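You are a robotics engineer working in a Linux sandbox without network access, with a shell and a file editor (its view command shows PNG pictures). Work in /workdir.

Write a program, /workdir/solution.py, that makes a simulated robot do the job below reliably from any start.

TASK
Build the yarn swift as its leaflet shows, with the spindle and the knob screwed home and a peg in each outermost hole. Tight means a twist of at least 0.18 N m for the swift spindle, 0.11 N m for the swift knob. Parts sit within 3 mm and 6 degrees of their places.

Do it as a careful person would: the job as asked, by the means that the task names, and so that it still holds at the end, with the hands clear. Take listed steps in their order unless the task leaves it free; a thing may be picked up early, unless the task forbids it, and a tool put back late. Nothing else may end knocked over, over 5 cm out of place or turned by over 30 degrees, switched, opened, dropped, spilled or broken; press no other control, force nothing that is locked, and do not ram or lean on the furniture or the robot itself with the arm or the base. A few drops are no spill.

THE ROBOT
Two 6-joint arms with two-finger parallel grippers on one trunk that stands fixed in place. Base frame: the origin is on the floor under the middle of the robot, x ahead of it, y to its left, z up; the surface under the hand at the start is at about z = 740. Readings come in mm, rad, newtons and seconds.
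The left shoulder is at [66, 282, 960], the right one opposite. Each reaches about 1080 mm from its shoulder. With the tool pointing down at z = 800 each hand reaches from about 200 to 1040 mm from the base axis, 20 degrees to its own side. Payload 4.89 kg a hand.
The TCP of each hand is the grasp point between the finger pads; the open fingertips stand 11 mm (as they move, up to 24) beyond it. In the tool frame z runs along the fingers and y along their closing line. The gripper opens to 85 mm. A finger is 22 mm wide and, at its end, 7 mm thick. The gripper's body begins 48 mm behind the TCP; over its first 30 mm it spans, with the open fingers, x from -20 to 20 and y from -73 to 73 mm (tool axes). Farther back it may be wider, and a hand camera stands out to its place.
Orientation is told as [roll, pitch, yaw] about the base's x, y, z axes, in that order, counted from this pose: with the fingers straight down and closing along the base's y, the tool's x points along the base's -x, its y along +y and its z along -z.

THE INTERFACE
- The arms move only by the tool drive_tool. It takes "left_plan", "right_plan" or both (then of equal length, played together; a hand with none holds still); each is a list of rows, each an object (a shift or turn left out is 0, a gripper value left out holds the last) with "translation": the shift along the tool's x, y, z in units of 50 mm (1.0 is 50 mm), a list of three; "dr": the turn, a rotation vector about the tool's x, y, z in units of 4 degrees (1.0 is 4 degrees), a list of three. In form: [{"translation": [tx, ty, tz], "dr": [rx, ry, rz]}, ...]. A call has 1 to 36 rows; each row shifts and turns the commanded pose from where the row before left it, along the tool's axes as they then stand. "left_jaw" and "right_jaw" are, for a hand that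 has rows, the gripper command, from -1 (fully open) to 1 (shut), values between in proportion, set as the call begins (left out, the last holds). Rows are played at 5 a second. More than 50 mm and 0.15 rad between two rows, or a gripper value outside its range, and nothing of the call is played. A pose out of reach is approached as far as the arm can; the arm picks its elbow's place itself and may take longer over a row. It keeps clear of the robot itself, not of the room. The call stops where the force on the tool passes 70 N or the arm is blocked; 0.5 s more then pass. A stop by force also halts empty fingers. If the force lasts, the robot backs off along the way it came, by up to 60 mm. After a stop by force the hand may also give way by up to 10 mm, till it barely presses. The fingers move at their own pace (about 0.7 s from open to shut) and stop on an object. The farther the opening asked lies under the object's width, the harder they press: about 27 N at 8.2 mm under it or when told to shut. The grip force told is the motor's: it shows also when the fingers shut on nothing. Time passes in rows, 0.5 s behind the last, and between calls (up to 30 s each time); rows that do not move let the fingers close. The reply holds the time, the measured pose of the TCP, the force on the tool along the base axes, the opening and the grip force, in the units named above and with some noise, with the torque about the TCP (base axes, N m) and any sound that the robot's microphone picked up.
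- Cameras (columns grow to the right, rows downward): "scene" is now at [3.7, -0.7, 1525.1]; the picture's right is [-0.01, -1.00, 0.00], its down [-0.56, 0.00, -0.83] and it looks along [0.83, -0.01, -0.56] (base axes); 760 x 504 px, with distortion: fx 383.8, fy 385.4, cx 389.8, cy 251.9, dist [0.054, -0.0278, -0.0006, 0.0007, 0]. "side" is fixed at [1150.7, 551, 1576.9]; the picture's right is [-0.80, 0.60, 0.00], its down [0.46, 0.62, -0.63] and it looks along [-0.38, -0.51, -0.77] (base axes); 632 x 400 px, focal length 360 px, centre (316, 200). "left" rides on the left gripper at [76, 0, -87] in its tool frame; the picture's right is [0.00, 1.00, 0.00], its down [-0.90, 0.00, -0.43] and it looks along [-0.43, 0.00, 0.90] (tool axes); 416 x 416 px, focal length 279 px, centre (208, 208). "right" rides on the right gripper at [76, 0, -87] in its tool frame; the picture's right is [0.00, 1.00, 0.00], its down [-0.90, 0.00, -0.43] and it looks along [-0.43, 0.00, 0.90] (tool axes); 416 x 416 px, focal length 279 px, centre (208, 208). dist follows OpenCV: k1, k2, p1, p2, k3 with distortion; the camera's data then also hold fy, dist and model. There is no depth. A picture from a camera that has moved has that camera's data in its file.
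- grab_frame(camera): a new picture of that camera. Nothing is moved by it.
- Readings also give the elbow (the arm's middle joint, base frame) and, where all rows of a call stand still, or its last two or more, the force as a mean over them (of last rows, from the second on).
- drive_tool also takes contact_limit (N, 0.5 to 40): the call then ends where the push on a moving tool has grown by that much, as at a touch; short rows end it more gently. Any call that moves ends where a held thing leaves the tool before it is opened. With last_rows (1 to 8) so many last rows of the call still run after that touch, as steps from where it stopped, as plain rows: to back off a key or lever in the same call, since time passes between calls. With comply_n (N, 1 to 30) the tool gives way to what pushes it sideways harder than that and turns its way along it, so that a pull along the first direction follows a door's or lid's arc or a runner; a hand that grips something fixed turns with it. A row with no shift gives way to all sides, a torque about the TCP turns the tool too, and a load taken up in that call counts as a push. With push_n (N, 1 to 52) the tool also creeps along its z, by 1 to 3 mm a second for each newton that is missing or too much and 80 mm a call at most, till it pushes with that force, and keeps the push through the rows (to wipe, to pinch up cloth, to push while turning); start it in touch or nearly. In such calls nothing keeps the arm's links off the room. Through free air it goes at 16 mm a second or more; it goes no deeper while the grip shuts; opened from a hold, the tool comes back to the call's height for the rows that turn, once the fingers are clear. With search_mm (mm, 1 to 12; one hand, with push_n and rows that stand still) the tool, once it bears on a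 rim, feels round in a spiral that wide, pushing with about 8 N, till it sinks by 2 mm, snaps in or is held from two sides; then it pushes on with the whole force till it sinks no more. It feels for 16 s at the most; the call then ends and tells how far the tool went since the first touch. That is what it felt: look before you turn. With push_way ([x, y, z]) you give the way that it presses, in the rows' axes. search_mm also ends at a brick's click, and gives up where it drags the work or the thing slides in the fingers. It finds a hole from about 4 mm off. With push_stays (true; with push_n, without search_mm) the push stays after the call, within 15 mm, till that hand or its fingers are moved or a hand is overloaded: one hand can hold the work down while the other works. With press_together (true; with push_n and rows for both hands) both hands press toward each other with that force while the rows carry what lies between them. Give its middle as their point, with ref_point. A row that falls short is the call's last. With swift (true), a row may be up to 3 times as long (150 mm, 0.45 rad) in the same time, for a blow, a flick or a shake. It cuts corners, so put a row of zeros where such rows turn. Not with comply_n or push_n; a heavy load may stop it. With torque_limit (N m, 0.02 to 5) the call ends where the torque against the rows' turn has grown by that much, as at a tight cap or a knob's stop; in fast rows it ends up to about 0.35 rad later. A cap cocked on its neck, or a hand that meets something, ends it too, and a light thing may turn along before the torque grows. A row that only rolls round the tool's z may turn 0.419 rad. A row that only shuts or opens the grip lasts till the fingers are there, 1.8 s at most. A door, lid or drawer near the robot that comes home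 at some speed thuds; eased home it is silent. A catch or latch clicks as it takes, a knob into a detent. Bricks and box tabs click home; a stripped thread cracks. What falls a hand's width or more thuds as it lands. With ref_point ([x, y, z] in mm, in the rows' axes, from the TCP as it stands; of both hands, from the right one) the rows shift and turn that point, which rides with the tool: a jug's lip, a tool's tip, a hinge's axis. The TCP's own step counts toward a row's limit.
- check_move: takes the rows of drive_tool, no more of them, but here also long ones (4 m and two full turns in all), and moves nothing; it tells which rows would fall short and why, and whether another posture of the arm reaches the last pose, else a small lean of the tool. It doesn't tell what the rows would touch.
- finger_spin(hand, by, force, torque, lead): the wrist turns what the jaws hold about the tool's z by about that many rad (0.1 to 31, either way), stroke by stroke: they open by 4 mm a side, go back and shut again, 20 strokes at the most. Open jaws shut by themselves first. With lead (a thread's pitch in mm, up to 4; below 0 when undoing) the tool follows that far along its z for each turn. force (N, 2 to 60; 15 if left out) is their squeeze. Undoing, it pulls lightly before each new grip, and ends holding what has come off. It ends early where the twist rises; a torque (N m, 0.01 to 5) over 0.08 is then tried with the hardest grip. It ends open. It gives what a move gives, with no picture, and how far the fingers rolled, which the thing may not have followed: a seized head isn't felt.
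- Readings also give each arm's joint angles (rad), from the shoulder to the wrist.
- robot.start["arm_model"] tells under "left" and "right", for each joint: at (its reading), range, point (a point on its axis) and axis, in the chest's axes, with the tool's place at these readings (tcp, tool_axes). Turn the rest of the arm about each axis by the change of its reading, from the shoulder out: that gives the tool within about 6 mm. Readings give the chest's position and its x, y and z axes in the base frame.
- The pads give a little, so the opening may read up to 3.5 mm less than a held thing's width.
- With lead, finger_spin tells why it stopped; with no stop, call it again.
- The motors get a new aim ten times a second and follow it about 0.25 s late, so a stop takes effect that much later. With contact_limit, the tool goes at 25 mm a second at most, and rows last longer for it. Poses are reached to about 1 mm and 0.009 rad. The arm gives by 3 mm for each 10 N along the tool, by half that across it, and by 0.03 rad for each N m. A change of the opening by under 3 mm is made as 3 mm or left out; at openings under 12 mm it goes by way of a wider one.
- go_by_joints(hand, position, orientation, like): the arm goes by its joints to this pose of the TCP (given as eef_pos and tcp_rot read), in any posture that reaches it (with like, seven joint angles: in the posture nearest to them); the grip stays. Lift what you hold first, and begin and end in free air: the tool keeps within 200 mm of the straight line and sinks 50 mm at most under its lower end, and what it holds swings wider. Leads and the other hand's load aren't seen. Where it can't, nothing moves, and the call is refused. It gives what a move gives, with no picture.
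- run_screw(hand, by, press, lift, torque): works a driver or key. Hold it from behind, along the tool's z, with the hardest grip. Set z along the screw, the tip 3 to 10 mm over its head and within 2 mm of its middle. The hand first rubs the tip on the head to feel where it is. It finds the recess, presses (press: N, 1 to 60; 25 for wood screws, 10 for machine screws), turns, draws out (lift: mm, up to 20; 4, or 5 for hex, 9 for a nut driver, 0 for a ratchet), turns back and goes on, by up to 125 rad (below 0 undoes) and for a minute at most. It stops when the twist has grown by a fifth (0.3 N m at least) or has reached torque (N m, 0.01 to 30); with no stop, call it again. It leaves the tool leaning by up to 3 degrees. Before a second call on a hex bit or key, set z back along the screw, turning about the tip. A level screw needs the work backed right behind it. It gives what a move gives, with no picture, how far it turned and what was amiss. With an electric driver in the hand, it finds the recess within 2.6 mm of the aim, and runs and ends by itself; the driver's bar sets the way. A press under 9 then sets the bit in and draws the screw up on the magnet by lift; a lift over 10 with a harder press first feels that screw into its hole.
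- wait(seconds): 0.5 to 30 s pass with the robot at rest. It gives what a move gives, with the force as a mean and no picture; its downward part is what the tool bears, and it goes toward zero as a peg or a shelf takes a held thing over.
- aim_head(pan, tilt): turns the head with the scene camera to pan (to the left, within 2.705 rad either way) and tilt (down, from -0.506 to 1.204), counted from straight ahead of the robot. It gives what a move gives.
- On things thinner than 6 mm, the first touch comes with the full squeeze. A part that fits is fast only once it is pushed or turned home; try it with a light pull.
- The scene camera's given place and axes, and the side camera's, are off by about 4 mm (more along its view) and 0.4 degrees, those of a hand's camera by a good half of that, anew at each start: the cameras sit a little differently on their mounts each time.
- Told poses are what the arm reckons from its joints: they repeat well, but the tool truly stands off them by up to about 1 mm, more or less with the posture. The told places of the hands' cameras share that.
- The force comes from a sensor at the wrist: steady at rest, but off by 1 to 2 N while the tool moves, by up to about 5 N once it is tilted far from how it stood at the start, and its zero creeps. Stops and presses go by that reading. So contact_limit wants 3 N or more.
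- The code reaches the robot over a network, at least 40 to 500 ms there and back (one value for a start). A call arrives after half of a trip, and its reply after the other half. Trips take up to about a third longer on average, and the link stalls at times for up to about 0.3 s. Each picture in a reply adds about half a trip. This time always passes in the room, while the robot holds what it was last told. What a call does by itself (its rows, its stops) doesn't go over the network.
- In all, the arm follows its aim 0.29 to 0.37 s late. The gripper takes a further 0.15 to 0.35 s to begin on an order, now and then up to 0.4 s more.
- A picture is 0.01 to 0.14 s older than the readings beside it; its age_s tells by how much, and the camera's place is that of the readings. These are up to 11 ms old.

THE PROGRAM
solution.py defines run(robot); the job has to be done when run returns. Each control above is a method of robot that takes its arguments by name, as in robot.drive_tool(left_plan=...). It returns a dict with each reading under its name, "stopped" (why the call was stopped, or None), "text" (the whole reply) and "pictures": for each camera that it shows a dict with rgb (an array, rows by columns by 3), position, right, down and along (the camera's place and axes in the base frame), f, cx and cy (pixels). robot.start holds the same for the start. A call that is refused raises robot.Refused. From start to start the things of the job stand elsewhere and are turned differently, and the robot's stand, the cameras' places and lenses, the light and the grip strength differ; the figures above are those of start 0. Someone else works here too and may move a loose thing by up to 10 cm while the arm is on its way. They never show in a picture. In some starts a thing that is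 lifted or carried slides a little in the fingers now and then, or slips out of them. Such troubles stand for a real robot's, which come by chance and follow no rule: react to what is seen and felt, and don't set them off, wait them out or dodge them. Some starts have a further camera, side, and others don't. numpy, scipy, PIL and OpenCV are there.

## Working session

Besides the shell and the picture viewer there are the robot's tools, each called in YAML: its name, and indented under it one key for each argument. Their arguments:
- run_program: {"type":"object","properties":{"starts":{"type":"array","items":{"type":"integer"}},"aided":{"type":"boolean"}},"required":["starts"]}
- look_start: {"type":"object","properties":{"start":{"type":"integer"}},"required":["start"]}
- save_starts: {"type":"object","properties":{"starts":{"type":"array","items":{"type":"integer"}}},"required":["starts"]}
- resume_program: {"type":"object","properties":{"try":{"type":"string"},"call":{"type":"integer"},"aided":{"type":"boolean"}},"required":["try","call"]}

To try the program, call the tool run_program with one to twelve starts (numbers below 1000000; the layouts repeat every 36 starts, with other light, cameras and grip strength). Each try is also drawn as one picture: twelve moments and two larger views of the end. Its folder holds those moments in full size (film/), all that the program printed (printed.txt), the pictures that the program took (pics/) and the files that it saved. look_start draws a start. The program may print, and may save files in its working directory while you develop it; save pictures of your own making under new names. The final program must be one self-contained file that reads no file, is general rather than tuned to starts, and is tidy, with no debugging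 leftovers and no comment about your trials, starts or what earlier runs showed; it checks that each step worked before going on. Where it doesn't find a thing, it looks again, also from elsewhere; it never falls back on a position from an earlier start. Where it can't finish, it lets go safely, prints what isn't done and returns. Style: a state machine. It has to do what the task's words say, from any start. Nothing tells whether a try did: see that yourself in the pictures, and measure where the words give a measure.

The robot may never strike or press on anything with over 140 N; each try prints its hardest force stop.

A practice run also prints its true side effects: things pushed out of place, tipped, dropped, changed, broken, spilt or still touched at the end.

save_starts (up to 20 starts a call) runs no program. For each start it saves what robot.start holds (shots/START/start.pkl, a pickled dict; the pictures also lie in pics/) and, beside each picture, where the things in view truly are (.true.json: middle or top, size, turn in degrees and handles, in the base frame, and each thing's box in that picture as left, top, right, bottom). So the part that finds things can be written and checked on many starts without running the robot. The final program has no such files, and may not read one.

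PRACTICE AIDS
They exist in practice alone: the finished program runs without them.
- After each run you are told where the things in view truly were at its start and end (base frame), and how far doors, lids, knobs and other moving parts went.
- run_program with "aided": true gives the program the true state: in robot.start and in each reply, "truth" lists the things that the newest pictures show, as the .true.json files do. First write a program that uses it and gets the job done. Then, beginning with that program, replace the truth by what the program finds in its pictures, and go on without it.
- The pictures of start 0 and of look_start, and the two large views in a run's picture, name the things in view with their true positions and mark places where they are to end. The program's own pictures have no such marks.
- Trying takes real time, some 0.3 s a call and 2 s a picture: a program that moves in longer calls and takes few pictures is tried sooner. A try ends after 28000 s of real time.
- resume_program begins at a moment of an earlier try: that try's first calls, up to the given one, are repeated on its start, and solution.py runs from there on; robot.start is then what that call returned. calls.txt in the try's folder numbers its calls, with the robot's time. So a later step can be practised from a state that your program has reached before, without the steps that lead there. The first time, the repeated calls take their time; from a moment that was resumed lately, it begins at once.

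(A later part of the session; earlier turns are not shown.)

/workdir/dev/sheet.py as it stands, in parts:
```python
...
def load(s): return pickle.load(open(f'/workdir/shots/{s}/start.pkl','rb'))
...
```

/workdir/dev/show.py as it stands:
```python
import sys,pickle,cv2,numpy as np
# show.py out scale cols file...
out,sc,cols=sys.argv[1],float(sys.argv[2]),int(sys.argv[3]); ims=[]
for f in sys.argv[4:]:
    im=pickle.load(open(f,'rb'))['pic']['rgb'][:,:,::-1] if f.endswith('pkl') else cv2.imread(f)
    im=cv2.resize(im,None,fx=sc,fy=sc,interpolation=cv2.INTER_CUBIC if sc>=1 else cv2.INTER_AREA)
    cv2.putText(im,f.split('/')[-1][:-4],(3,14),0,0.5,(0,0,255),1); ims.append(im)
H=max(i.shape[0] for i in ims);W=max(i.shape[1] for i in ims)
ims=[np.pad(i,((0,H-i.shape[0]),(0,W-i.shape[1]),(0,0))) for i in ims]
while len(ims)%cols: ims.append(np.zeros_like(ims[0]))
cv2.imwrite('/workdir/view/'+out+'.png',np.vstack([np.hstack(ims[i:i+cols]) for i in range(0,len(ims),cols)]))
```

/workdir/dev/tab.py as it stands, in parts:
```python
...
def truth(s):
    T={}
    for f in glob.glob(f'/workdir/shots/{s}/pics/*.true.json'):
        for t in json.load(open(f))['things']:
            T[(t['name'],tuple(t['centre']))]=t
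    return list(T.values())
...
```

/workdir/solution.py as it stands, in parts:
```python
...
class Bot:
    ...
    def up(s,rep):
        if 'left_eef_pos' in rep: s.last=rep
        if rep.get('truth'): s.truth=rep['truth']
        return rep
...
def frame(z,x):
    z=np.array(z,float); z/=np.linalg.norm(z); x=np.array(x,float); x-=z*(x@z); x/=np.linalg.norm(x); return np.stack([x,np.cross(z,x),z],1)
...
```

run_program:
  starts: [0]
  aided: true

```text
start 0: the program ran to its end; ended at 60 s after 45 calls; force stops 0; side effects: swift washer0 is still touched; picture: runs/016_start0/film.png
truly, at the start (base frame, mm): swift foot middle [745.0, 126.0, 758.0], turned -84.0 degrees; cross foot middle [796.0, -182.0, 758.0], turned 2.0 degrees; nylon washer middle [683.0, -79.0, 753.0], turned -90.0 degrees; nylon washer middle [931.0, 219.0, 753.0], turned 18.0 degrees; swift arm middle [780.0, 327.0, 757.0], turned 2.0 degrees; swift arm middle [778.0, 402.0, 757.0], turned 2.0 degrees; yarn peg middle [749.0, -264.0, 806.0], turned -88.0 degrees; yarn peg middle [799.0, -262.0, 806.0], turned -88.0 degrees; yarn peg middle [849.0, -261.0, 806.0], turned -88.0 degrees; yarn peg middle [899.0, -259.0, 806.0], turned -88.0 degrees; swift spindle middle [657.0, -247.0, 764.0], turned -91.0 degrees; swift knob middle [739.0, -101.0, 760.0], turned -76.0 degrees; peg holder middle [799.0, -262.0, 760.0], turned -88.0 degrees; yarn swift project board middle [788.0, 72.0, 744.0], turned -88.0 degrees
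truly, at the end (base frame, mm): swift foot middle [745.0, 126.0, 758.0], turned -84.0 degrees; cross foot middle [796.0, -182.0, 758.0], turned 2.0 degrees; nylon washer middle [682.0, -79.0, 753.0], turned -88.0 degrees; nylon washer middle [931.0, 219.0, 753.0], turned 18.0 degrees; swift arm middle [780.0, 327.0, 757.0], turned 2.0 degrees; swift arm middle [778.0, 402.0, 757.0], turned 2.0 degrees; yarn peg middle [689.0, -352.0, 750.0], turned 78.0 degrees; yarn peg middle [799.0, -263.0, 806.0], turned -87.0 degrees; yarn peg middle [849.0, -261.0, 806.0], turned -88.0 degrees; yarn peg middle [899.0, -259.0, 806.0], turned -88.0 degrees; swift spindle middle [658.0, -247.0, 764.0], turned -3.0 degrees; swift knob middle [731.0, -91.0, 764.0], turned -87.0 degrees; yarn swift project board middle [788.0, 72.0, 744.0], turned -88.0 degrees; peg holder middle [799.0, -262.0, 760.0], turned -88.0 degrees
r [748.9, -264.0, 835.5] [ 0.2  0.2 90. ] F [-0.3, -0.2, 0.7] M [0.02, -0.04, 0.0] gap 26.0 0.0 t 13.8 
jaw r [748.9, -263.9, 835.5] [ 0.2  0.2 90. ] F [0.0, -0.3, 0.8] M [0.05, -0.01, 0.0] gap 14.1 27.4 t 15.4 
move r [748.8, -263.9, 838.3] [ 0.2  0.2 90. ] F [0.3, -0.4, -0.1] M [0.06, -0.05, -0.01] gap 14.1 26.5 t 16.6 
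move r [748.7, -264.0, 841.3] [ 0.2  0.2 90. ] F [-0.3, 0.0, -0.3] M [0.0, -0.05, 0.0] gap 14.1 27.1 t 17.6 
move r [748.6, -264.0, 844.1] [ 0.2  0.2 90. ] F [0.2, -0.1, -0.2] M [0.01, 0.03, 0.0] gap 14.1 26.7 t 18.5 
move r [748.9, -263.9, 884.3] [ 0.3  0.2 90. ] F [0.1, -0.1, -0.5] M [0.02, 0.02, 0.0] gap 14.1 26.1 t 19.5 
  TRUTH [('peg holder', [799.0, -262.0, 760.0], -88.0, 0)]
move r [739.9, -0.2, 870.0] [ 0.3  0.2 90. ] F [0.2, 0.1, 0.4] M [0.01, 0.02, 0.0] gap 14.1 27.2 t 22.8 
move l [740.9, 24.8, 892.0] [  1.1 -39.9 -90.9] F [-5.6, 9.6, 11.9] M [-0.68, -0.39, 0.0] gap 85.1 0.0 t 26.0 
move l [700.1, 296.7, 948.7] [0.6 0.3 0. ] F [-0.7, 0.2, -0.2] M [-0.03, -0.12, 0.01] gap 85.1 0.0 t 29.6 
0 0
move r [699.1, -265.3, 849.4] [ 0.1  0.  90.1] F [0.3, 0.0, 1.1] M [0.0, -0.01, 0.0] gap 14.1 27.4 t 34.9 stopped in row 4 (right hand): TOUCH
1 0
move r [700.1, -265.8, 849.5] [ 0.1 -0.1 90.1] F [0.4, 0.0, 1.2] M [0.02, 0.03, 0.02] gap 14.1 27.2 t 38.4 stopped in row 4 (right hand): TOUCH
0 1.5
move r [699.3, -264.5, 849.3] [ 0.1  0.  90.1] F [0.1, 0.0, 1.6] M [0.03, -0.06, 0.0] gap 14.1 27.1 t 41.9 stopped in row 5 (right hand): TOUCH
-2 0
move r [696.7, -265.5, 849.3] [ 0.1  0.  90.1] F [0.5, 0.1, 1.8] M [0.0, 0.03, -0.01] gap 14.1 26.9 t 45.5 stopped in row 5 (right hand): TOUCH
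0 -2.5
move r [698.7, -268.6, 849.2] [ 0.1  0.  90.1] F [0.5, 0.1, 1.2] M [-0.01, 0.06, 0.01] gap 14.1 27.0 t 49.0 stopped in row 4 (right hand): TOUCH
move r [699.5, -265.5, 848.6] [ 0.1  0.  90.1] F [0.1, -0.5, 0.8] M [0.08, 0.03, 0.0] gap 14.1 27.5 t 53.0 stopped in row 7 (right hand): TOUCH
jaw r [699.5, -265.5, 848.9] [ 0.1 -0.1 90.1] F [0.5, -0.2, 0.7] M [0.03, 0.06, 0.0] gap 25.6 0.0 t 54.4 
  TRUTH [('yarn peg', [689.0, -352.0, 750.0], 80.0, 94), ('yarn peg', [799.0, -263.0, 806.0], -87.0, 0), ('yarn peg', [849.0, -261.0, 806.0], -88.0, 0), ('yarn peg', [899.0, -259.0, 806.0], -88.0, 0), ('peg holder', [799.0, -262.0, 760.0], -88.0, 0)]
move r [740.0, -95.0, 795.1] [ -0.6 -38.6  90.5] F [4.1, 0.1, 9.0] M [-0.11, 0.0, 0.07] gap 26.4 1.6 t 58.0 
move r [681.7, -73.2, 782.6] [  0.  -38.7  89.9] F [1.0, -1.6, 3.0] M [-0.09, 0.16, 0.07] gap 25.6 0.1 t 59.7
```

```bash
cd /workdir; r=$(ls -d runs/* | tail -1); head -7 $r/printed.txt; python3 dev/show.py a 1.2 3 $r/pegside.pkl $r/pegtop.pkl $r/pegheld.pkl $r/pegside2.pkl $r/knobside.pkl $r/washside.pkl
```

```text
move r [748.9, -264.0, 835.5] [ 0.2  0.2 90. ] F [-0.3, -0.2, 0.7] M [0.02, -0.04, 0.0] gap 26.0 0.0 t 13.8 
jaw r [748.9, -263.9, 835.5] [ 0.2  0.2 90. ] F [0.0, -0.3, 0.8] M [0.05, -0.01, 0.0] gap 14.1 27.4 t 15.4 
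move r [748.8, -263.9, 838.3] [ 0.2  0.2 90. ] F [0.3, -0.4, -0.1] M [0.06, -0.05, -0.01] gap 14.1 26.5 t 16.6 
move r [748.7, -264.0, 841.3] [ 0.2  0.2 90. ] F [-0.3, 0.0, -0.3] M [0.0, -0.05, 0.0] gap 14.1 27.1 t 17.6 
move r [748.6, -264.0, 844.1] [ 0.2  0.2 90. ] F [0.2, -0.1, -0.2] M [0.01, 0.03, 0.0] gap 14.1 26.7 t 18.5 
move r [748.9, -263.9, 884.3] [ 0.3  0.2 90. ] F [0.1, -0.1, -0.5] M [0.02, 0.02, 0.0] gap 14.1 26.1 t 19.5 
  TRUTH [('peg holder', [799.0, -262.0, 760.0], -88.0, 0)]
```

View /workdir/view/a.png

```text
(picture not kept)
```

```bash
cd /workdir
cat > dev/meas2.py <<'E'
import pickle,numpy as np,cv2
def rect(p,c,a,size,res=0.125):
    c=np.array(c,float);a=np.array(a,float); w=np.cross(a,c-p['position']); w/=np.linalg.norm(w)
    n=(np.array(size)/res).astype(int)
    u,v=np.meshgrid((np.arange(n[0])-n[0]/2)*res,(np.arange(n[1])-n[1]/2)*res)
    X=c+u[...,None]*a+v[...,None]*w-p['position']
    d=X@p['along']; mx=p['cx']+p['f']*(X@p['right'])/d; my=p['cy']+p['f']*(X@p['down'])/d
    im=cv2.remap(p['rgb'],(mx-.5).astype('f4'),(my-.5).astype('f4'),cv2.INTER_CUBIC)[:,:,::-1].copy()
    im=(255*(im/255.)**0.7).astype('u1')
    for k in range(-200,201,5):
        x=int(n[0]/2+k/res); y=int(n[1]/2+k/res)
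        cv2.line(im,(x,0),(x,12 if k%10==0 else 6),(0,0,255),1); cv2.line(im,(0,y),(12 if k%10==0 else 6,y),(0,0,255),1)
        if k%10==0: cv2.putText(im,str(k),(x-8,24),0,0.35,(0,0,255))
    return im
L=lambda r,n:pickle.load(open(f'/workdir/runs/{r}_start0/{n}.pkl','rb'))['pic']
a=rect(L('016','pegside2'),(740,0,841),(0,0,1),(120,26)); b=rect(L('016','pegside'),(749,-264,806.5),(0,0,1),(120,26))
c=rect(L('009','sp1'),(825.5,-123,763.5),(-0.017,-1,0),(120,40))
d=np.hstack([rect(L('016','knobside'),(739,-98,760),(0,0,1),(60,44)),rect(L('016','washside'),(683,-79,753),(0,0,1),(60,44))])
cv2.imwrite('/workdir/view/a.png',np.vstack([a,b,c,d]))
E
python3 dev/meas2.py
```

```text
(no output)
```

View /workdir/view/a.png

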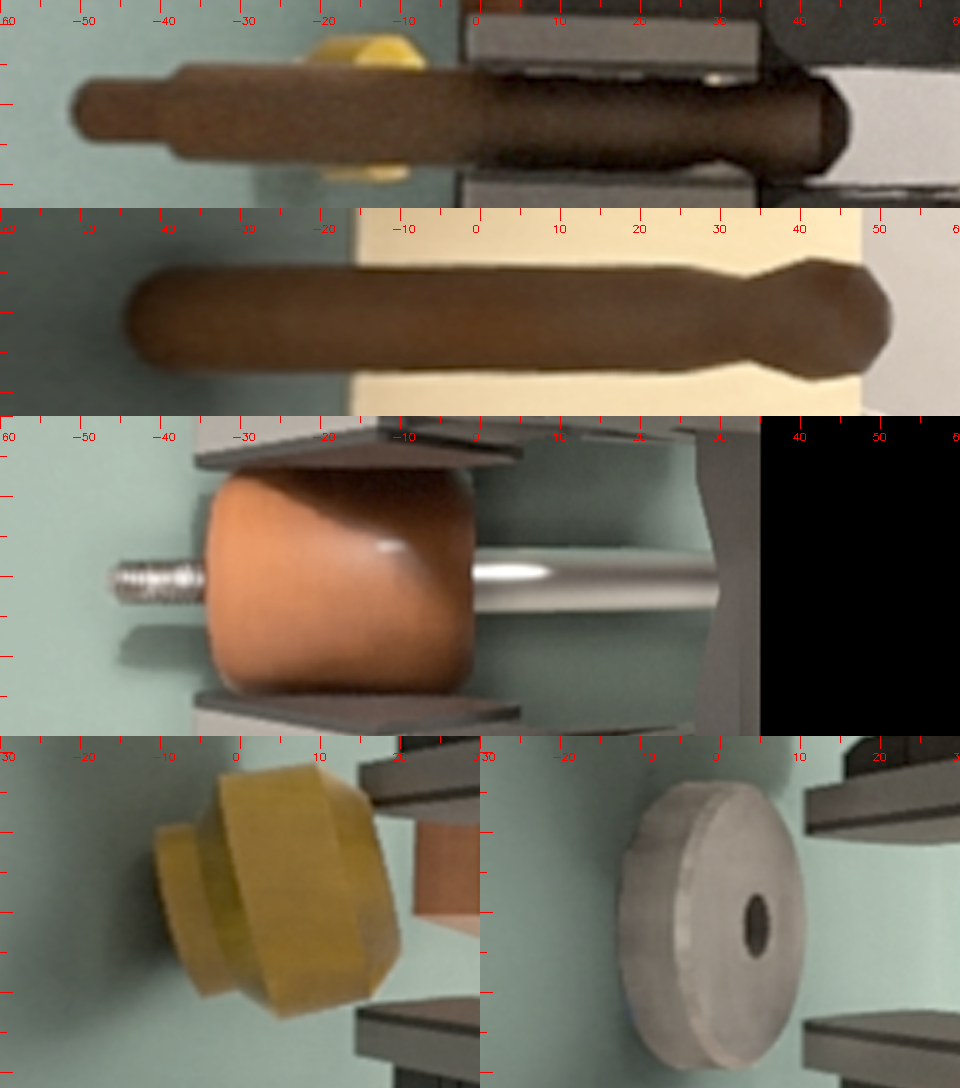

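```bash
cd /workdir; mkdir -p src
cat > src/a_geometry.py <<'E'
"""Builds the yarn swift of the leaflet with two arms.

The program keeps a model of where every part lies, fits that model to the hand
cameras' pictures, and plans each grip against it. A state machine (class Job)
goes through the leaflet's steps and checks each one before it goes on.
Lengths are in mm, angles in rad, poses are 4 x 4 matrices in the base frame.
"""
import itertools
from functools import cached_property

import cv2
import numpy as np
from scipy.spatial.transform import Rotation

# --------------------------------------------------------------------------
# Geometry
# --------------------------------------------------------------------------

AHEAD, LEFT, UP = np.eye(3)
DEG = np.pi / 180


def norm(v):
    return np.linalg.norm(v, axis=-1)


def unit(v):
    v = np.asarray(v, float)
    return v / np.maximum(norm(v), 1e-9)[..., None]


def heading(angle):
    return np.array([np.cos(angle), np.sin(angle), 0.0])


def bearing(v):
    return np.arctan2(v[1], v[0])


def wrap(angle, period=2 * np.pi):
    return (angle + period / 2) % period - period / 2


def angle_between(a, b):
    return np.arccos(np.clip(np.sum(unit(a) * unit(b), -1), -1, 1))


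def turn(vector):
    return cv2.Rodrigues(np.asarray(vector, float))[0]


def turn_vector(rotation):
    return Rotation.from_matrix(rotation).as_rotvec()


def swing(a, b):
    """The least turn that takes direction a to direction b."""
    axis = np.cross(a, b)
    if norm(axis) < 1e-9:
        axis = np.cross(a, [0.6, 0.48, 0.64])
    return turn(unit(axis) * angle_between(a, b))


def axes(z, x):
    """The rotation with this z axis, and its x axis as near to x as can be."""
    z = unit(z)
    x = unit(x - z * np.dot(x, z))
    return np.stack([x, np.cross(z, x), z], 1)


def pose(position=(0, 0, 0), rotation=np.eye(3)):
    matrix = np.eye(4)
    matrix[:3, :3], matrix[:3, 3] = rotation, position
    return matrix


def inverse(matrix):
    return pose(-matrix[:3, :3].T @ matrix[:3, 3], matrix[:3, :3].T)


def moved(matrix, shift):
    result = np.array(matrix, float)
    result[..., :3, 3] += shift
    return result


def turned(matrix, rotation, about=None):
    about = matrix[:3, 3] if about is None else about
    return pose(about + rotation @ (matrix[:3, 3] - about), rotation @ matrix[:3, :3])


def carry(matrices, points):
    """Points (k, 3) taken along by one pose or by a stack of poses."""
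    return points @ np.swapaxes(matrices[..., :3, :3], -1, -2) + matrices[..., None, :3, 3]


def grid(*values):
    return np.array(list(itertools.product(*values)), float)


def line(a, b, spacing):
    a, b = np.asarray(a, float), np.asarray(b, float)
    return np.linspace(a, b, int(np.ceil(norm(b - a) / spacing)) + 1)


def ring(radius, height, count=24):
    angles = np.arange(count) * 2 * np.pi / count
    return np.stack([radius * np.cos(angles), radius * np.sin(angles), np.full(count, height)], 1)


class Box:
    def __init__(self, low, high):
        self.low, self.high = np.array(low, float), np.array(high, float)
        self.corners = grid(*zip(low, high))

    def distance(self, points):
        excess = np.maximum(self.low - points, points - self.high)
        return norm(np.maximum(excess, 0)) + np.minimum(excess.max(-1), 0)

    def surface(self):
        edges = [(a, b) for a, b in itertools.combinations(self.corners, 2) if np.sum(a != b) == 1]
        return np.unique(np.vstack([line(a, b, 14) for a, b in edges]), axis=0)


class Round:
    """A convex body turned about z, given as (height, diameter) pairs."""

    def __init__(self, *profile):
        self.profile = np.array(profile, float)
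        self.corners = np.vstack([ring(d / 2, z) for z, d in profile])

    def distance(self, points):
        heights, diameters = self.profile.T
        z = points[..., 2]
        radial = norm(points[..., :2]) - np.interp(z, heights, diameters) / 2
        axial = np.maximum(heights[0] - z, z - heights[-1])
        return np.hypot(np.maximum(radial, 0), np.maximum(axial, 0)) + np.minimum(np.maximum(radial, axial), 0)

    def surface(self):
        heights, diameters = self.profile.T
        levels = np.union1d(heights, np.arange(heights[0], heights[-1], 12))
        widths = np.interp(levels, heights, diameters)
        return np.vstack([ring(d / 2, z, 12 if d > 16 else 6) for z, d in zip(levels, widths)])
E
cat > src/b_parts.py <<'E'
# --------------------------------------------------------------------------
# The parts
# --------------------------------------------------------------------------

TABLE_TOP = 740.0
BOARD_SIZE = np.array([360.0, 760.0, 9.0])
BOARD_TOP = TABLE_TOP + BOARD_SIZE[2]
PEG_RADIUS = 155.0


class Shape:
    """Convex bodies with their colours, and hole rims as (middle, outward z, diameter).

    A bar lies along x with its notch towards +z; a round part has its upper end towards +z.
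    """

    def __init__(self, bodies, rims=(), size=None, band=None):
        self.bodies, self.rims, self.size, self.band = bodies, rims, size, band
        self.is_bar = size is not None
        self.colour = bodies[0][1]
        self.surface = np.vstack([body.surface() for body, _ in bodies])
        self.radius = norm(self.surface).max()

    def distance(self, points):
        return np.min([body.distance(points) for body, _ in self.bodies], axis=0)


def bar(length, width, height, colour, bore, other_holes=(), insert=None):
    l, w, h, notch = length / 2, width / 2, height / 2, width / 2 + 0.3
    bodies = [Box((-l, -w, -h), (l, w, 0)), Box((-l, -w, -h), (-notch, w, h)), Box((notch, -w, -h), (l, w, h))]
    rims = [((0, 0, 0), 1, insert or bore), ((0, 0, -h), -1, bore)]
    rims += [((x, 0, side * h), side, 9.6) for x in other_holes for side in (1, -1)]
    return Shape([(body, colour) for body in bodies], rims, size=np.array([length, width, height], float))


SWIFT_FOOT = bar(240, 40, 18, "red", 6.4, insert=11.0)
CROSS_FOOT = bar(240, 40, 18, "red", 6.4)
ARM = bar(340, 30, 16, "pale", 8.6, (-PEG_RADIUS, -125, -95, 95, 125, PEG_RADIUS))
# band: the stretch of a round part that is gripped, as (from, to, diameter)
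WASHER = Shape([(Round((-4, 34.8), (-3.4, 36), (3.4, 36), (4, 34.8)), "white")],
               [((0, 0, 4), 1, 8.8), ((0, 0, -4), -1, 8.8)], band=(-3.5, 3.5, 36))
KNOB = Shape([(Round((-6.5, 22), (-4, 31.6), (7, 31.6), (11, 24)), "yellow"),
              (Round((-11, 21.7), (-4, 21.7)), "yellow")],
             [((0, 0, -11), -1, 8.0)], band=(-4, 7, 31.5))
SPINDLE = Shape([(Round((-29.5, 26), (-27, 30), (-2, 30), (0.5, 26)), "red"),
                 (Round((-44.5, 4.6), (-43.5, 5.6), (-29, 5.6)), "steel"),
                 (Round((0, 8), (33.5, 8), (44.5, 7)), "steel")], band=(-27, -2, 30))
PEG = Shape([(Round((-35.5, 13), (26, 13), (33, 11)), "brown"),
             (Round((33, 11), (42, 14.4), (47, 12), (49.5, 7)), "brown"),
             (Round((-49.5, 7.6), (-48.5, 8.8), (-35, 8.8)), "brown")], band=(-33, 24, 13))
HOLDER = Shape([(Box((-125, -24, -11), (125, 24, 11)), "green")])
BOARD = Shape([(Box(-BOARD_SIZE / 2, BOARD_SIZE / 2), "green")])
# The room that the leaflet, which leans back behind the board, may take up.
LEAFLET = Shape([(Box((x, -290, 0), (460, 290, top)), "white")
                 for x, top in ((215, 40), (235, 90), (260, 150), (290, 210), (320, 280))])


class Part:
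    def __init__(self, name, shape, at=None):
        self.name, self.shape, self.pose = name, shape, at

    @property
    def position(self):
        return self.pose[:3, 3]

    @property
    def axis(self):
        return self.pose[:3, 2]

    def distance(self, points):
        return self.shape.distance((points - self.position) @ self.pose[:3, :3])


def clearance(points, radii, parts, limit=60.0):
    """The least room between spheres (..., k, 3) and the table or these parts, up to limit."""
    radii = np.broadcast_to(radii, points.shape[:-1])
    room = np.minimum(points[..., 2] - TABLE_TOP - radii, limit)
    for part in parts:
        corners = carry(part.pose, part.shape.surface)
        reach = (radii + limit)[..., None]
        near = np.all((points > corners.min(0) - reach) & (points < corners.max(0) + reach), -1)
        if near.any():
            room[near] = np.minimum(room[near], part.distance(points[near]) - radii[near])
    return room.min(-1)
E
cat > src/c_arm.py <<'E'
# --------------------------------------------------------------------------
# The arms: reach, bulk and motion
# --------------------------------------------------------------------------

TOOL_DOWN = np.diag([-1.0, 1.0, -1.0])
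CAMERA_MOUNT = pose((76, 0, -87), axes([-0.43, 0, 0.903], LEFT))
UPPER_ARM, FOREARM, WRIST_OFFSET, WRIST_LINK, TOOL_LENGTH = 425.0, 392.0, 134.0, 100.0, 242.0
MAX_STRETCH, MAX_ROLL = 808.0, 168 * DEG
WIDEST = 85.0


class Setback(Exception):
    """Something did not go as planned; the step is looked at afresh."""


def fingertip(gap):
    """How far the fingertips stand beyond the TCP."""
    return float(np.interp(gap, [0, 15, 30, 45, 60, 85], [24.6, 24.8, 24.2, 22.4, 19.3, 11.5]))


def gripper_spheres(gap):
    """The gripper with its camera as spheres (x, y, z, radius) in the tool frame."""
    tip, inner = fingertip(gap), gap / 2
    finger = [(x, inner + y, tip - back, 0) for x in (-11, -5.5, 0, 5.5, 11)
              for y, back in ((0, 0), (7, 0), (0, 9), (8, 7), (0, 19), (13, 14), (0, 37), (14, 30))]
    knuckle, elbow = (inner + 10, tip - 44), (inner + 24, tip - 50)
    joint = (55 + 0.1 * gap, -68 - 0.28 * gap)
    for a, b in ((knuckle, elbow), (elbow, joint), (knuckle, (14, -78)), (joint, (30, -95))):
        finger += [(x, y, z, 8) for y, z in line(a, b, 13) for x in (-10, 10)]
    finger = np.array(finger, float)
    palm = [(x, y, z, 10) for x in (-10, 10) for y, z in ((0, -58), (-14, -60), (14, -60), (-30, -74), (30, -74))]
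    body = [(x, y, z, 20) for x, y, z in np.vstack([ring(21, -98, 8), ring(21, -122, 8)])]
    body += [(0, 0, z, 43) for z in (-150, -185, -220)]
    fittings = [(83, 0, -100, 20), (58, 0, -112, 10)] + [(-46, y, z, 16) for y in (-9, 9) for z in (-92, -108)]
    return np.vstack([finger, finger * [1, -1, 1, 1], palm, body, fittings])


class Posture:
    """How an arm stands for each of a stack of tool poses."""

    def __init__(self, side, tools):
        self.tools = tools = np.asarray(tools)
        self.side, self.shoulder = side, np.array([60.0, 420.0 * side, 960.0])
        along = tools[..., :3, 2]
        self.wrist = tools[..., :3, 3] - TOOL_LENGTH * along - self.shoulder
        pan = (np.arctan2(self.wrist[..., 1], self.wrist[..., 0])
               + side * np.arcsin(np.minimum(WRIST_OFFSET / norm(self.wrist[..., :2]), 1)))
        self.out = np.stack([np.cos(pan), np.sin(pan), 0 * pan], -1)
        self.across = np.cross(UP, self.out)
        self.link = unit(np.cross(along, self.across))
        self.end = self.wrist - WRIST_LINK * self.link + side * WRIST_OFFSET * self.across
        self.stretch = norm(self.end)
        x = tools[..., :3, 0]
        self.roll = np.arctan2(np.sum(np.cross(self.link, x) * along, -1), -np.sum(self.link * x, -1))
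        self.reachable = ((self.stretch < MAX_STRETCH) & (self.stretch > 260) & (np.abs(self.roll) < MAX_ROLL)
                          & (np.abs(np.sum(along * self.across, -1)) < 0.88) & (along[..., 2] < -0.3))

    def spheres(self):
        """The arm's links as spheres: middles (..., k, 3) and radii (k)."""
        span = np.minimum(self.stretch, UPPER_ARM + FOREARM - 1)[..., None]
        foot = (UPPER_ARM ** 2 + span ** 2 - FOREARM ** 2) / (2 * span)
        way = unit(self.end)
        elbow = foot * way + np.sqrt(np.maximum(UPPER_ARM ** 2 - foot ** 2, 0)) * np.cross(way, self.across)
        inward = -self.side * WRIST_OFFSET * self.across
        chain = [(0.5 * elbow + inward, elbow + inward, 5), (elbow, self.end, 9),
                 (self.end, self.end + 1.15 * inward, 4), (self.end + inward, self.wrist, 3),
                 (self.wrist, self.wrist - 15 * self.tools[..., :3, 2], 2)]
        middles = [a + (b - a) * share for a, b, count in chain for share in np.linspace(0, 1, count)]
        return np.stack(middles, -2) + self.shoulder, np.array([62.0] * 6 + [48.0] * (len(middles) - 6))


def with_roll(side, position, along, roll):
    """The tool pose at this position and direction with the wrist rolled this far."""
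    link = Posture(side, pose(position, axes(along, -AHEAD))).link
    return pose(position, axes(along, turn(-unit(along) * roll) @ -link))


def sweep(side, start, end, step=40.0, step_angle=0.12):
    """Tool poses along the straight way from start to end, within the wrist's range."""
    rolls = Posture(side, [start, end]).roll
    tilt = turn_vector(swing(start[:3, 2], end[:3, 2]))
    count = int(np.ceil(max(norm(end[:3, 3] - start[:3, 3]) / step,
                            (abs(rolls[1] - rolls[0]) + norm(tilt)) / step_angle, 1)))
    shares = np.arange(1, count + 1) / count
    if norm(turn_vector(start[:3, :3].T @ end[:3, :3])) < 0.2 and abs(rolls[1] - rolls[0]) < 2:
        whole = turn_vector(end[:3, :3] @ start[:3, :3].T)
        return [moved(turned(start, turn(whole * s)), s * (end[:3, 3] - start[:3, 3])) for s in shares]
    return [with_roll(side, start[:3, 3] + s * (end[:3, 3] - start[:3, 3]), turn(tilt * s) @ start[:3, 2],
                      rolls[0] + s * (rolls[1] - rolls[0])) for s in shares]


class Hand:
    """One arm: its readings, its commanded pose and what it holds."""

    def __init__(self, robot, name, side):
        self.robot, self.name, self.side = robot, name, side
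        self.correction = np.eye(4)  # the hand camera's true pose in the frame of its told pose
        self.held, self.grip = None, None  # the part between the fingers, and its pose in the tool frame
        self.read(robot.start)
        self.aim = self.tool

    def read(self, reply):
        name = self.name
        rotation = Rotation.from_euler("xyz", reply[name + "_tcp_rot"]).as_matrix() @ TOOL_DOWN
        self.tool = pose(reply[name + "_eef_pos"], rotation)
        self.gap = reply[name + "_finger_gap"]
        self.squeeze = reply[name + "_gripper_force"]
        self.force = np.array(reply[name + "_wrist_force"])
        if self.held:
            self.held.pose = self.tool @ self.grip

    def spheres(self, tools=None, gap=None):
        """Gripper and links as spheres, at the present pose or at a stack of poses."""
        tools = self.tool if tools is None else np.asarray(tools)
        gripper = gripper_spheres(self.gap if gap is None else gap)
        links, radii = Posture(self.side, tools).spheres()
        return np.concatenate([carry(tools, gripper[:, :3]), links], -2), np.append(gripper[:, 3], radii)

    def follow(self, tools, gap=None, **options):
        """Drives through these tool poses and tells why it stopped, or None."""
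        rows, last = [], self.aim
        for tool in tools:
            step = inverse(last) @ tool
            spin = turn_vector(step[:3, :3])
            count = int(np.ceil(max(norm(step[:3, 3]) / 48, norm(spin) / 0.145, 1)))
            rows += [{"translation": (turn(-spin * i / count) @ step[:3, 3] / count / 50).tolist(),
                      "dr": (spin / count / (4 * DEG)).tolist()} for i in range(count)]
            last = tool
        if gap is not None:
            options[self.name + "_jaw"] = float(np.clip(1 - 2 * gap / WIDEST, -1, 1))
        for first in range(0, len(rows), 36):
            reply = self.robot.drive_tool(**{self.name + "_plan": rows[first:first + 36]}, **options)
            if reply["stopped"]:
                break
        self.read(reply)
        self.track(self.tool if reply["stopped"] or "push_n" in options else last)
        return reply["stopped"]

    def track(self, aim):
        """Keeps the commanded pose, which is never told, within the arm's precision of the measured one."""
        offset = np.clip(aim[:3, 3] - self.tool[:3, 3], -0.7, 0.7)
        twist = np.clip(turn_vector(aim[:3, :3] @ self.tool[:3, :3].T), -0.006, 0.006)
        self.aim = moved(turned(self.tool, turn(twist)), offset)

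    def drive(self, *waypoints, step=40.0, **options):
        tools, last = [], self.aim
        for waypoint in waypoints:
            tools += sweep(self.side, last, waypoint, step, min(0.12, step / 300 + 0.01))
            last = waypoint
        return self.follow(tools, **options)

    def set_gap(self, gap):
        self.follow([self.aim], gap=gap)

    def spin(self, by, lead, torque):
        reply = self.robot.finger_spin(hand=self.name, by=by, lead=lead, torque=torque)
        self.read(reply)
        self.track(self.tool)
        return reply
E
cat > dev/build.py <<'E'
import sys,glob
# build.py [hook.py ...] -> solution.py
parts=[open(f).read().rstrip('\n') for f in sorted(glob.glob('/workdir/src/*.py'))+sys.argv[1:]]
open('/workdir/solution.py','w').write('\n\n\n'.join(parts)+'\n')
E
cat > dev/collect.py <<'E'
import pickle
def run(robot):
    hands={'left':Hand(robot,'left',1),'right':Hand(robot,'right',-1)}
    out=[]; truth={}
    def note(rep):
        for t in rep.get('truth',[]): truth[(t['name'],tuple(int(round(c/8)) for c in t['centre']))]=t
    def pic(h,tag):
        rep=robot.grab_frame(camera=h); note(rep)
        out.append(dict(tag=tag,cam=h,pic=rep['pictures'][h],tool=hands[h].tool if h in hands else None,gap=hands[h].gap if h in hands else None))
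    def park(h): h.drive(moved(h.aim,UP*max(0,1000-h.aim[2,3])),pose((480,400*h.side,1020),TOOL_DOWN))
    note(robot.start)
    for h in hands.values(): park(h)
    pic('scene','scene')
    T=list(truth.values()); hold=[t for t in T if t['name']=='cross foot'][0]; bc=np.array(hold['centre'])+[0,255,-9]
    def view(h,target,dist,azs,tilts,tag,minz=885):
        for tl in tilts:
          for az in azs:
            for lean in (0,10,20,30):
                R=turn(UP*az*DEG)@turn(LEFT*-tl*DEG)@TOOL_DOWN
                R=turn(np.cross(UP,unit((target-[60,420*h.side,0])*[1,1,0]))*-lean*DEG)@R
                ray=unit([-0.43+0.9*0.22,0,0.903+0.43*0.22])
                t=pose(target-R@(ray*dist+[76,0,-87]),R)
                if Posture(h.side,t).reachable and t[2,3]>minz:
                    z=max(h.aim[2,3],t[2,3])
                    h.drive(t); pic(h.name,tag); return
        print('no view',tag)
    for h in hands.values():
        for dy,dx in ((330,-110),(330,90),(110,90),(110,-110)):
            view(h,bc+[dx,dy*h.side,0],400,[0],[0 if dx<0 else 15],'survey')
        T=list(truth.values())
        cal=sorted([t for t in T if t['name']==('swift arm' if h.side>0 else 'cross foot')],key=lambda t:-t['centre'][1])[0]
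        c=np.array(cal['centre'],float)
        for az,dx,dy,z in ((-100,0,0,900),(0,0,0,900),(100,0,0,900),(50,-60,0,960),(-50,-60,0,960)):
            h.drive(pose([c[0]+dx-30,c[1]+dy,z],turn(UP*az*DEG)@TOOL_DOWN)); pic(h.name,'cal')
        for t in T:
            c=np.array(t['centre'],float)
            if t['name'] in('swift foot','nylon washer','swift knob','swift spindle') and (c[1]>30)==(h.side>0):
                view(h,c,235,[-50,-20],[0],t['name']); view(h,c,235,[60,30],[0],t['name'])
        park(h)
    pickle.dump(dict(views=out,truth=list(truth.values())),open('data.pkl','wb'))
E
python3 dev/build.py dev/collect.py; python3 - <<'E'
import sys,pickle; sys.path.insert(0,'/workdir')
from solution import *
for s in (0,8,13):
    d=pickle.load(open(f'/workdir/shots/{s}/start.pkl','rb'))
    class R: start=d
    for n,sd in(('left',1),('right',-1)):
        h=Hand(R,n,sd); P=Posture(sd,h.tool); m,r=P.spheres()
        print(n,np.round(m[5]),d[n+'_elbow'],np.round(P.roll,3),d[n+'_joint angles'][-1],np.round(np.arccos((P.stretch**2-425**2-392**2)/(2*425*392)),3),d[n+'_joint angles'][3],P.reachable, np.abs(with_roll(sd,h.tool[:3,3],h.tool[:3,2],P.roll)-h.tool).max())
print(len(gripper_spheres(40)),[len(s.surface) for s in (ARM,SWIFT_FOOT,WASHER,KNOB,SPINDLE,PEG)])
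E
```

```text
left [ 148.  424. 1376.] [148.9, 417.0, 1376.0] -0.046 -0.045 1.573 1.573 True 1.1102230246251565e-16
right [ 169. -436. 1371.] [170.1, -429.0, 1370.3] 0.148 -0.148 1.514 1.513 True 1.1102230246251565e-16
left [ 156.  386. 1373.] [154.1, 379.0, 1373.0] 0.341 0.342 1.692 1.691 True 1.1102230246251565e-16
right [ 172. -426. 1370.] [172.0, -419.2, 1369.9] 0.052 -0.052 1.419 1.419 True 1.800283147458472e-18
left [ 106.  415. 1382.] [105.2, 408.0, 1382.0] 0.1 0.101 1.669 1.669 True 1.1102230246251565e-16
right [ 223. -391. 1351.] [221.8, -384.1, 1351.1] -0.176 0.176 1.458 1.457 True 2.7564363738310514e-18
191 [240, 180, 48, 84, 132, 102]
```

```bash
cd /workdir; ls; wc -l src/* dev/*.py
```

```text
dev
pics
runs
shots
solution.py
src
start0
view
  143 src/a_geometry.py
   84 src/b_parts.py
  159 src/c_arm.py
   74 dev/base.py
    4 dev/build.py
   40 dev/collect.py
   18 dev/e1.py
   20 dev/e10.py
   28 dev/e2.py
   27 dev/e3.py
   12 dev/e4.py
   20 dev/e5.py
    7 dev/e6.py
   12 dev/e7.py
   18 dev/e8.py
   20 dev/e9.py
   16 dev/meas.py
   19 dev/meas2.py
   13 dev/sheet.py
   11 dev/show.py
   14 dev/tab.py
  759 total
```

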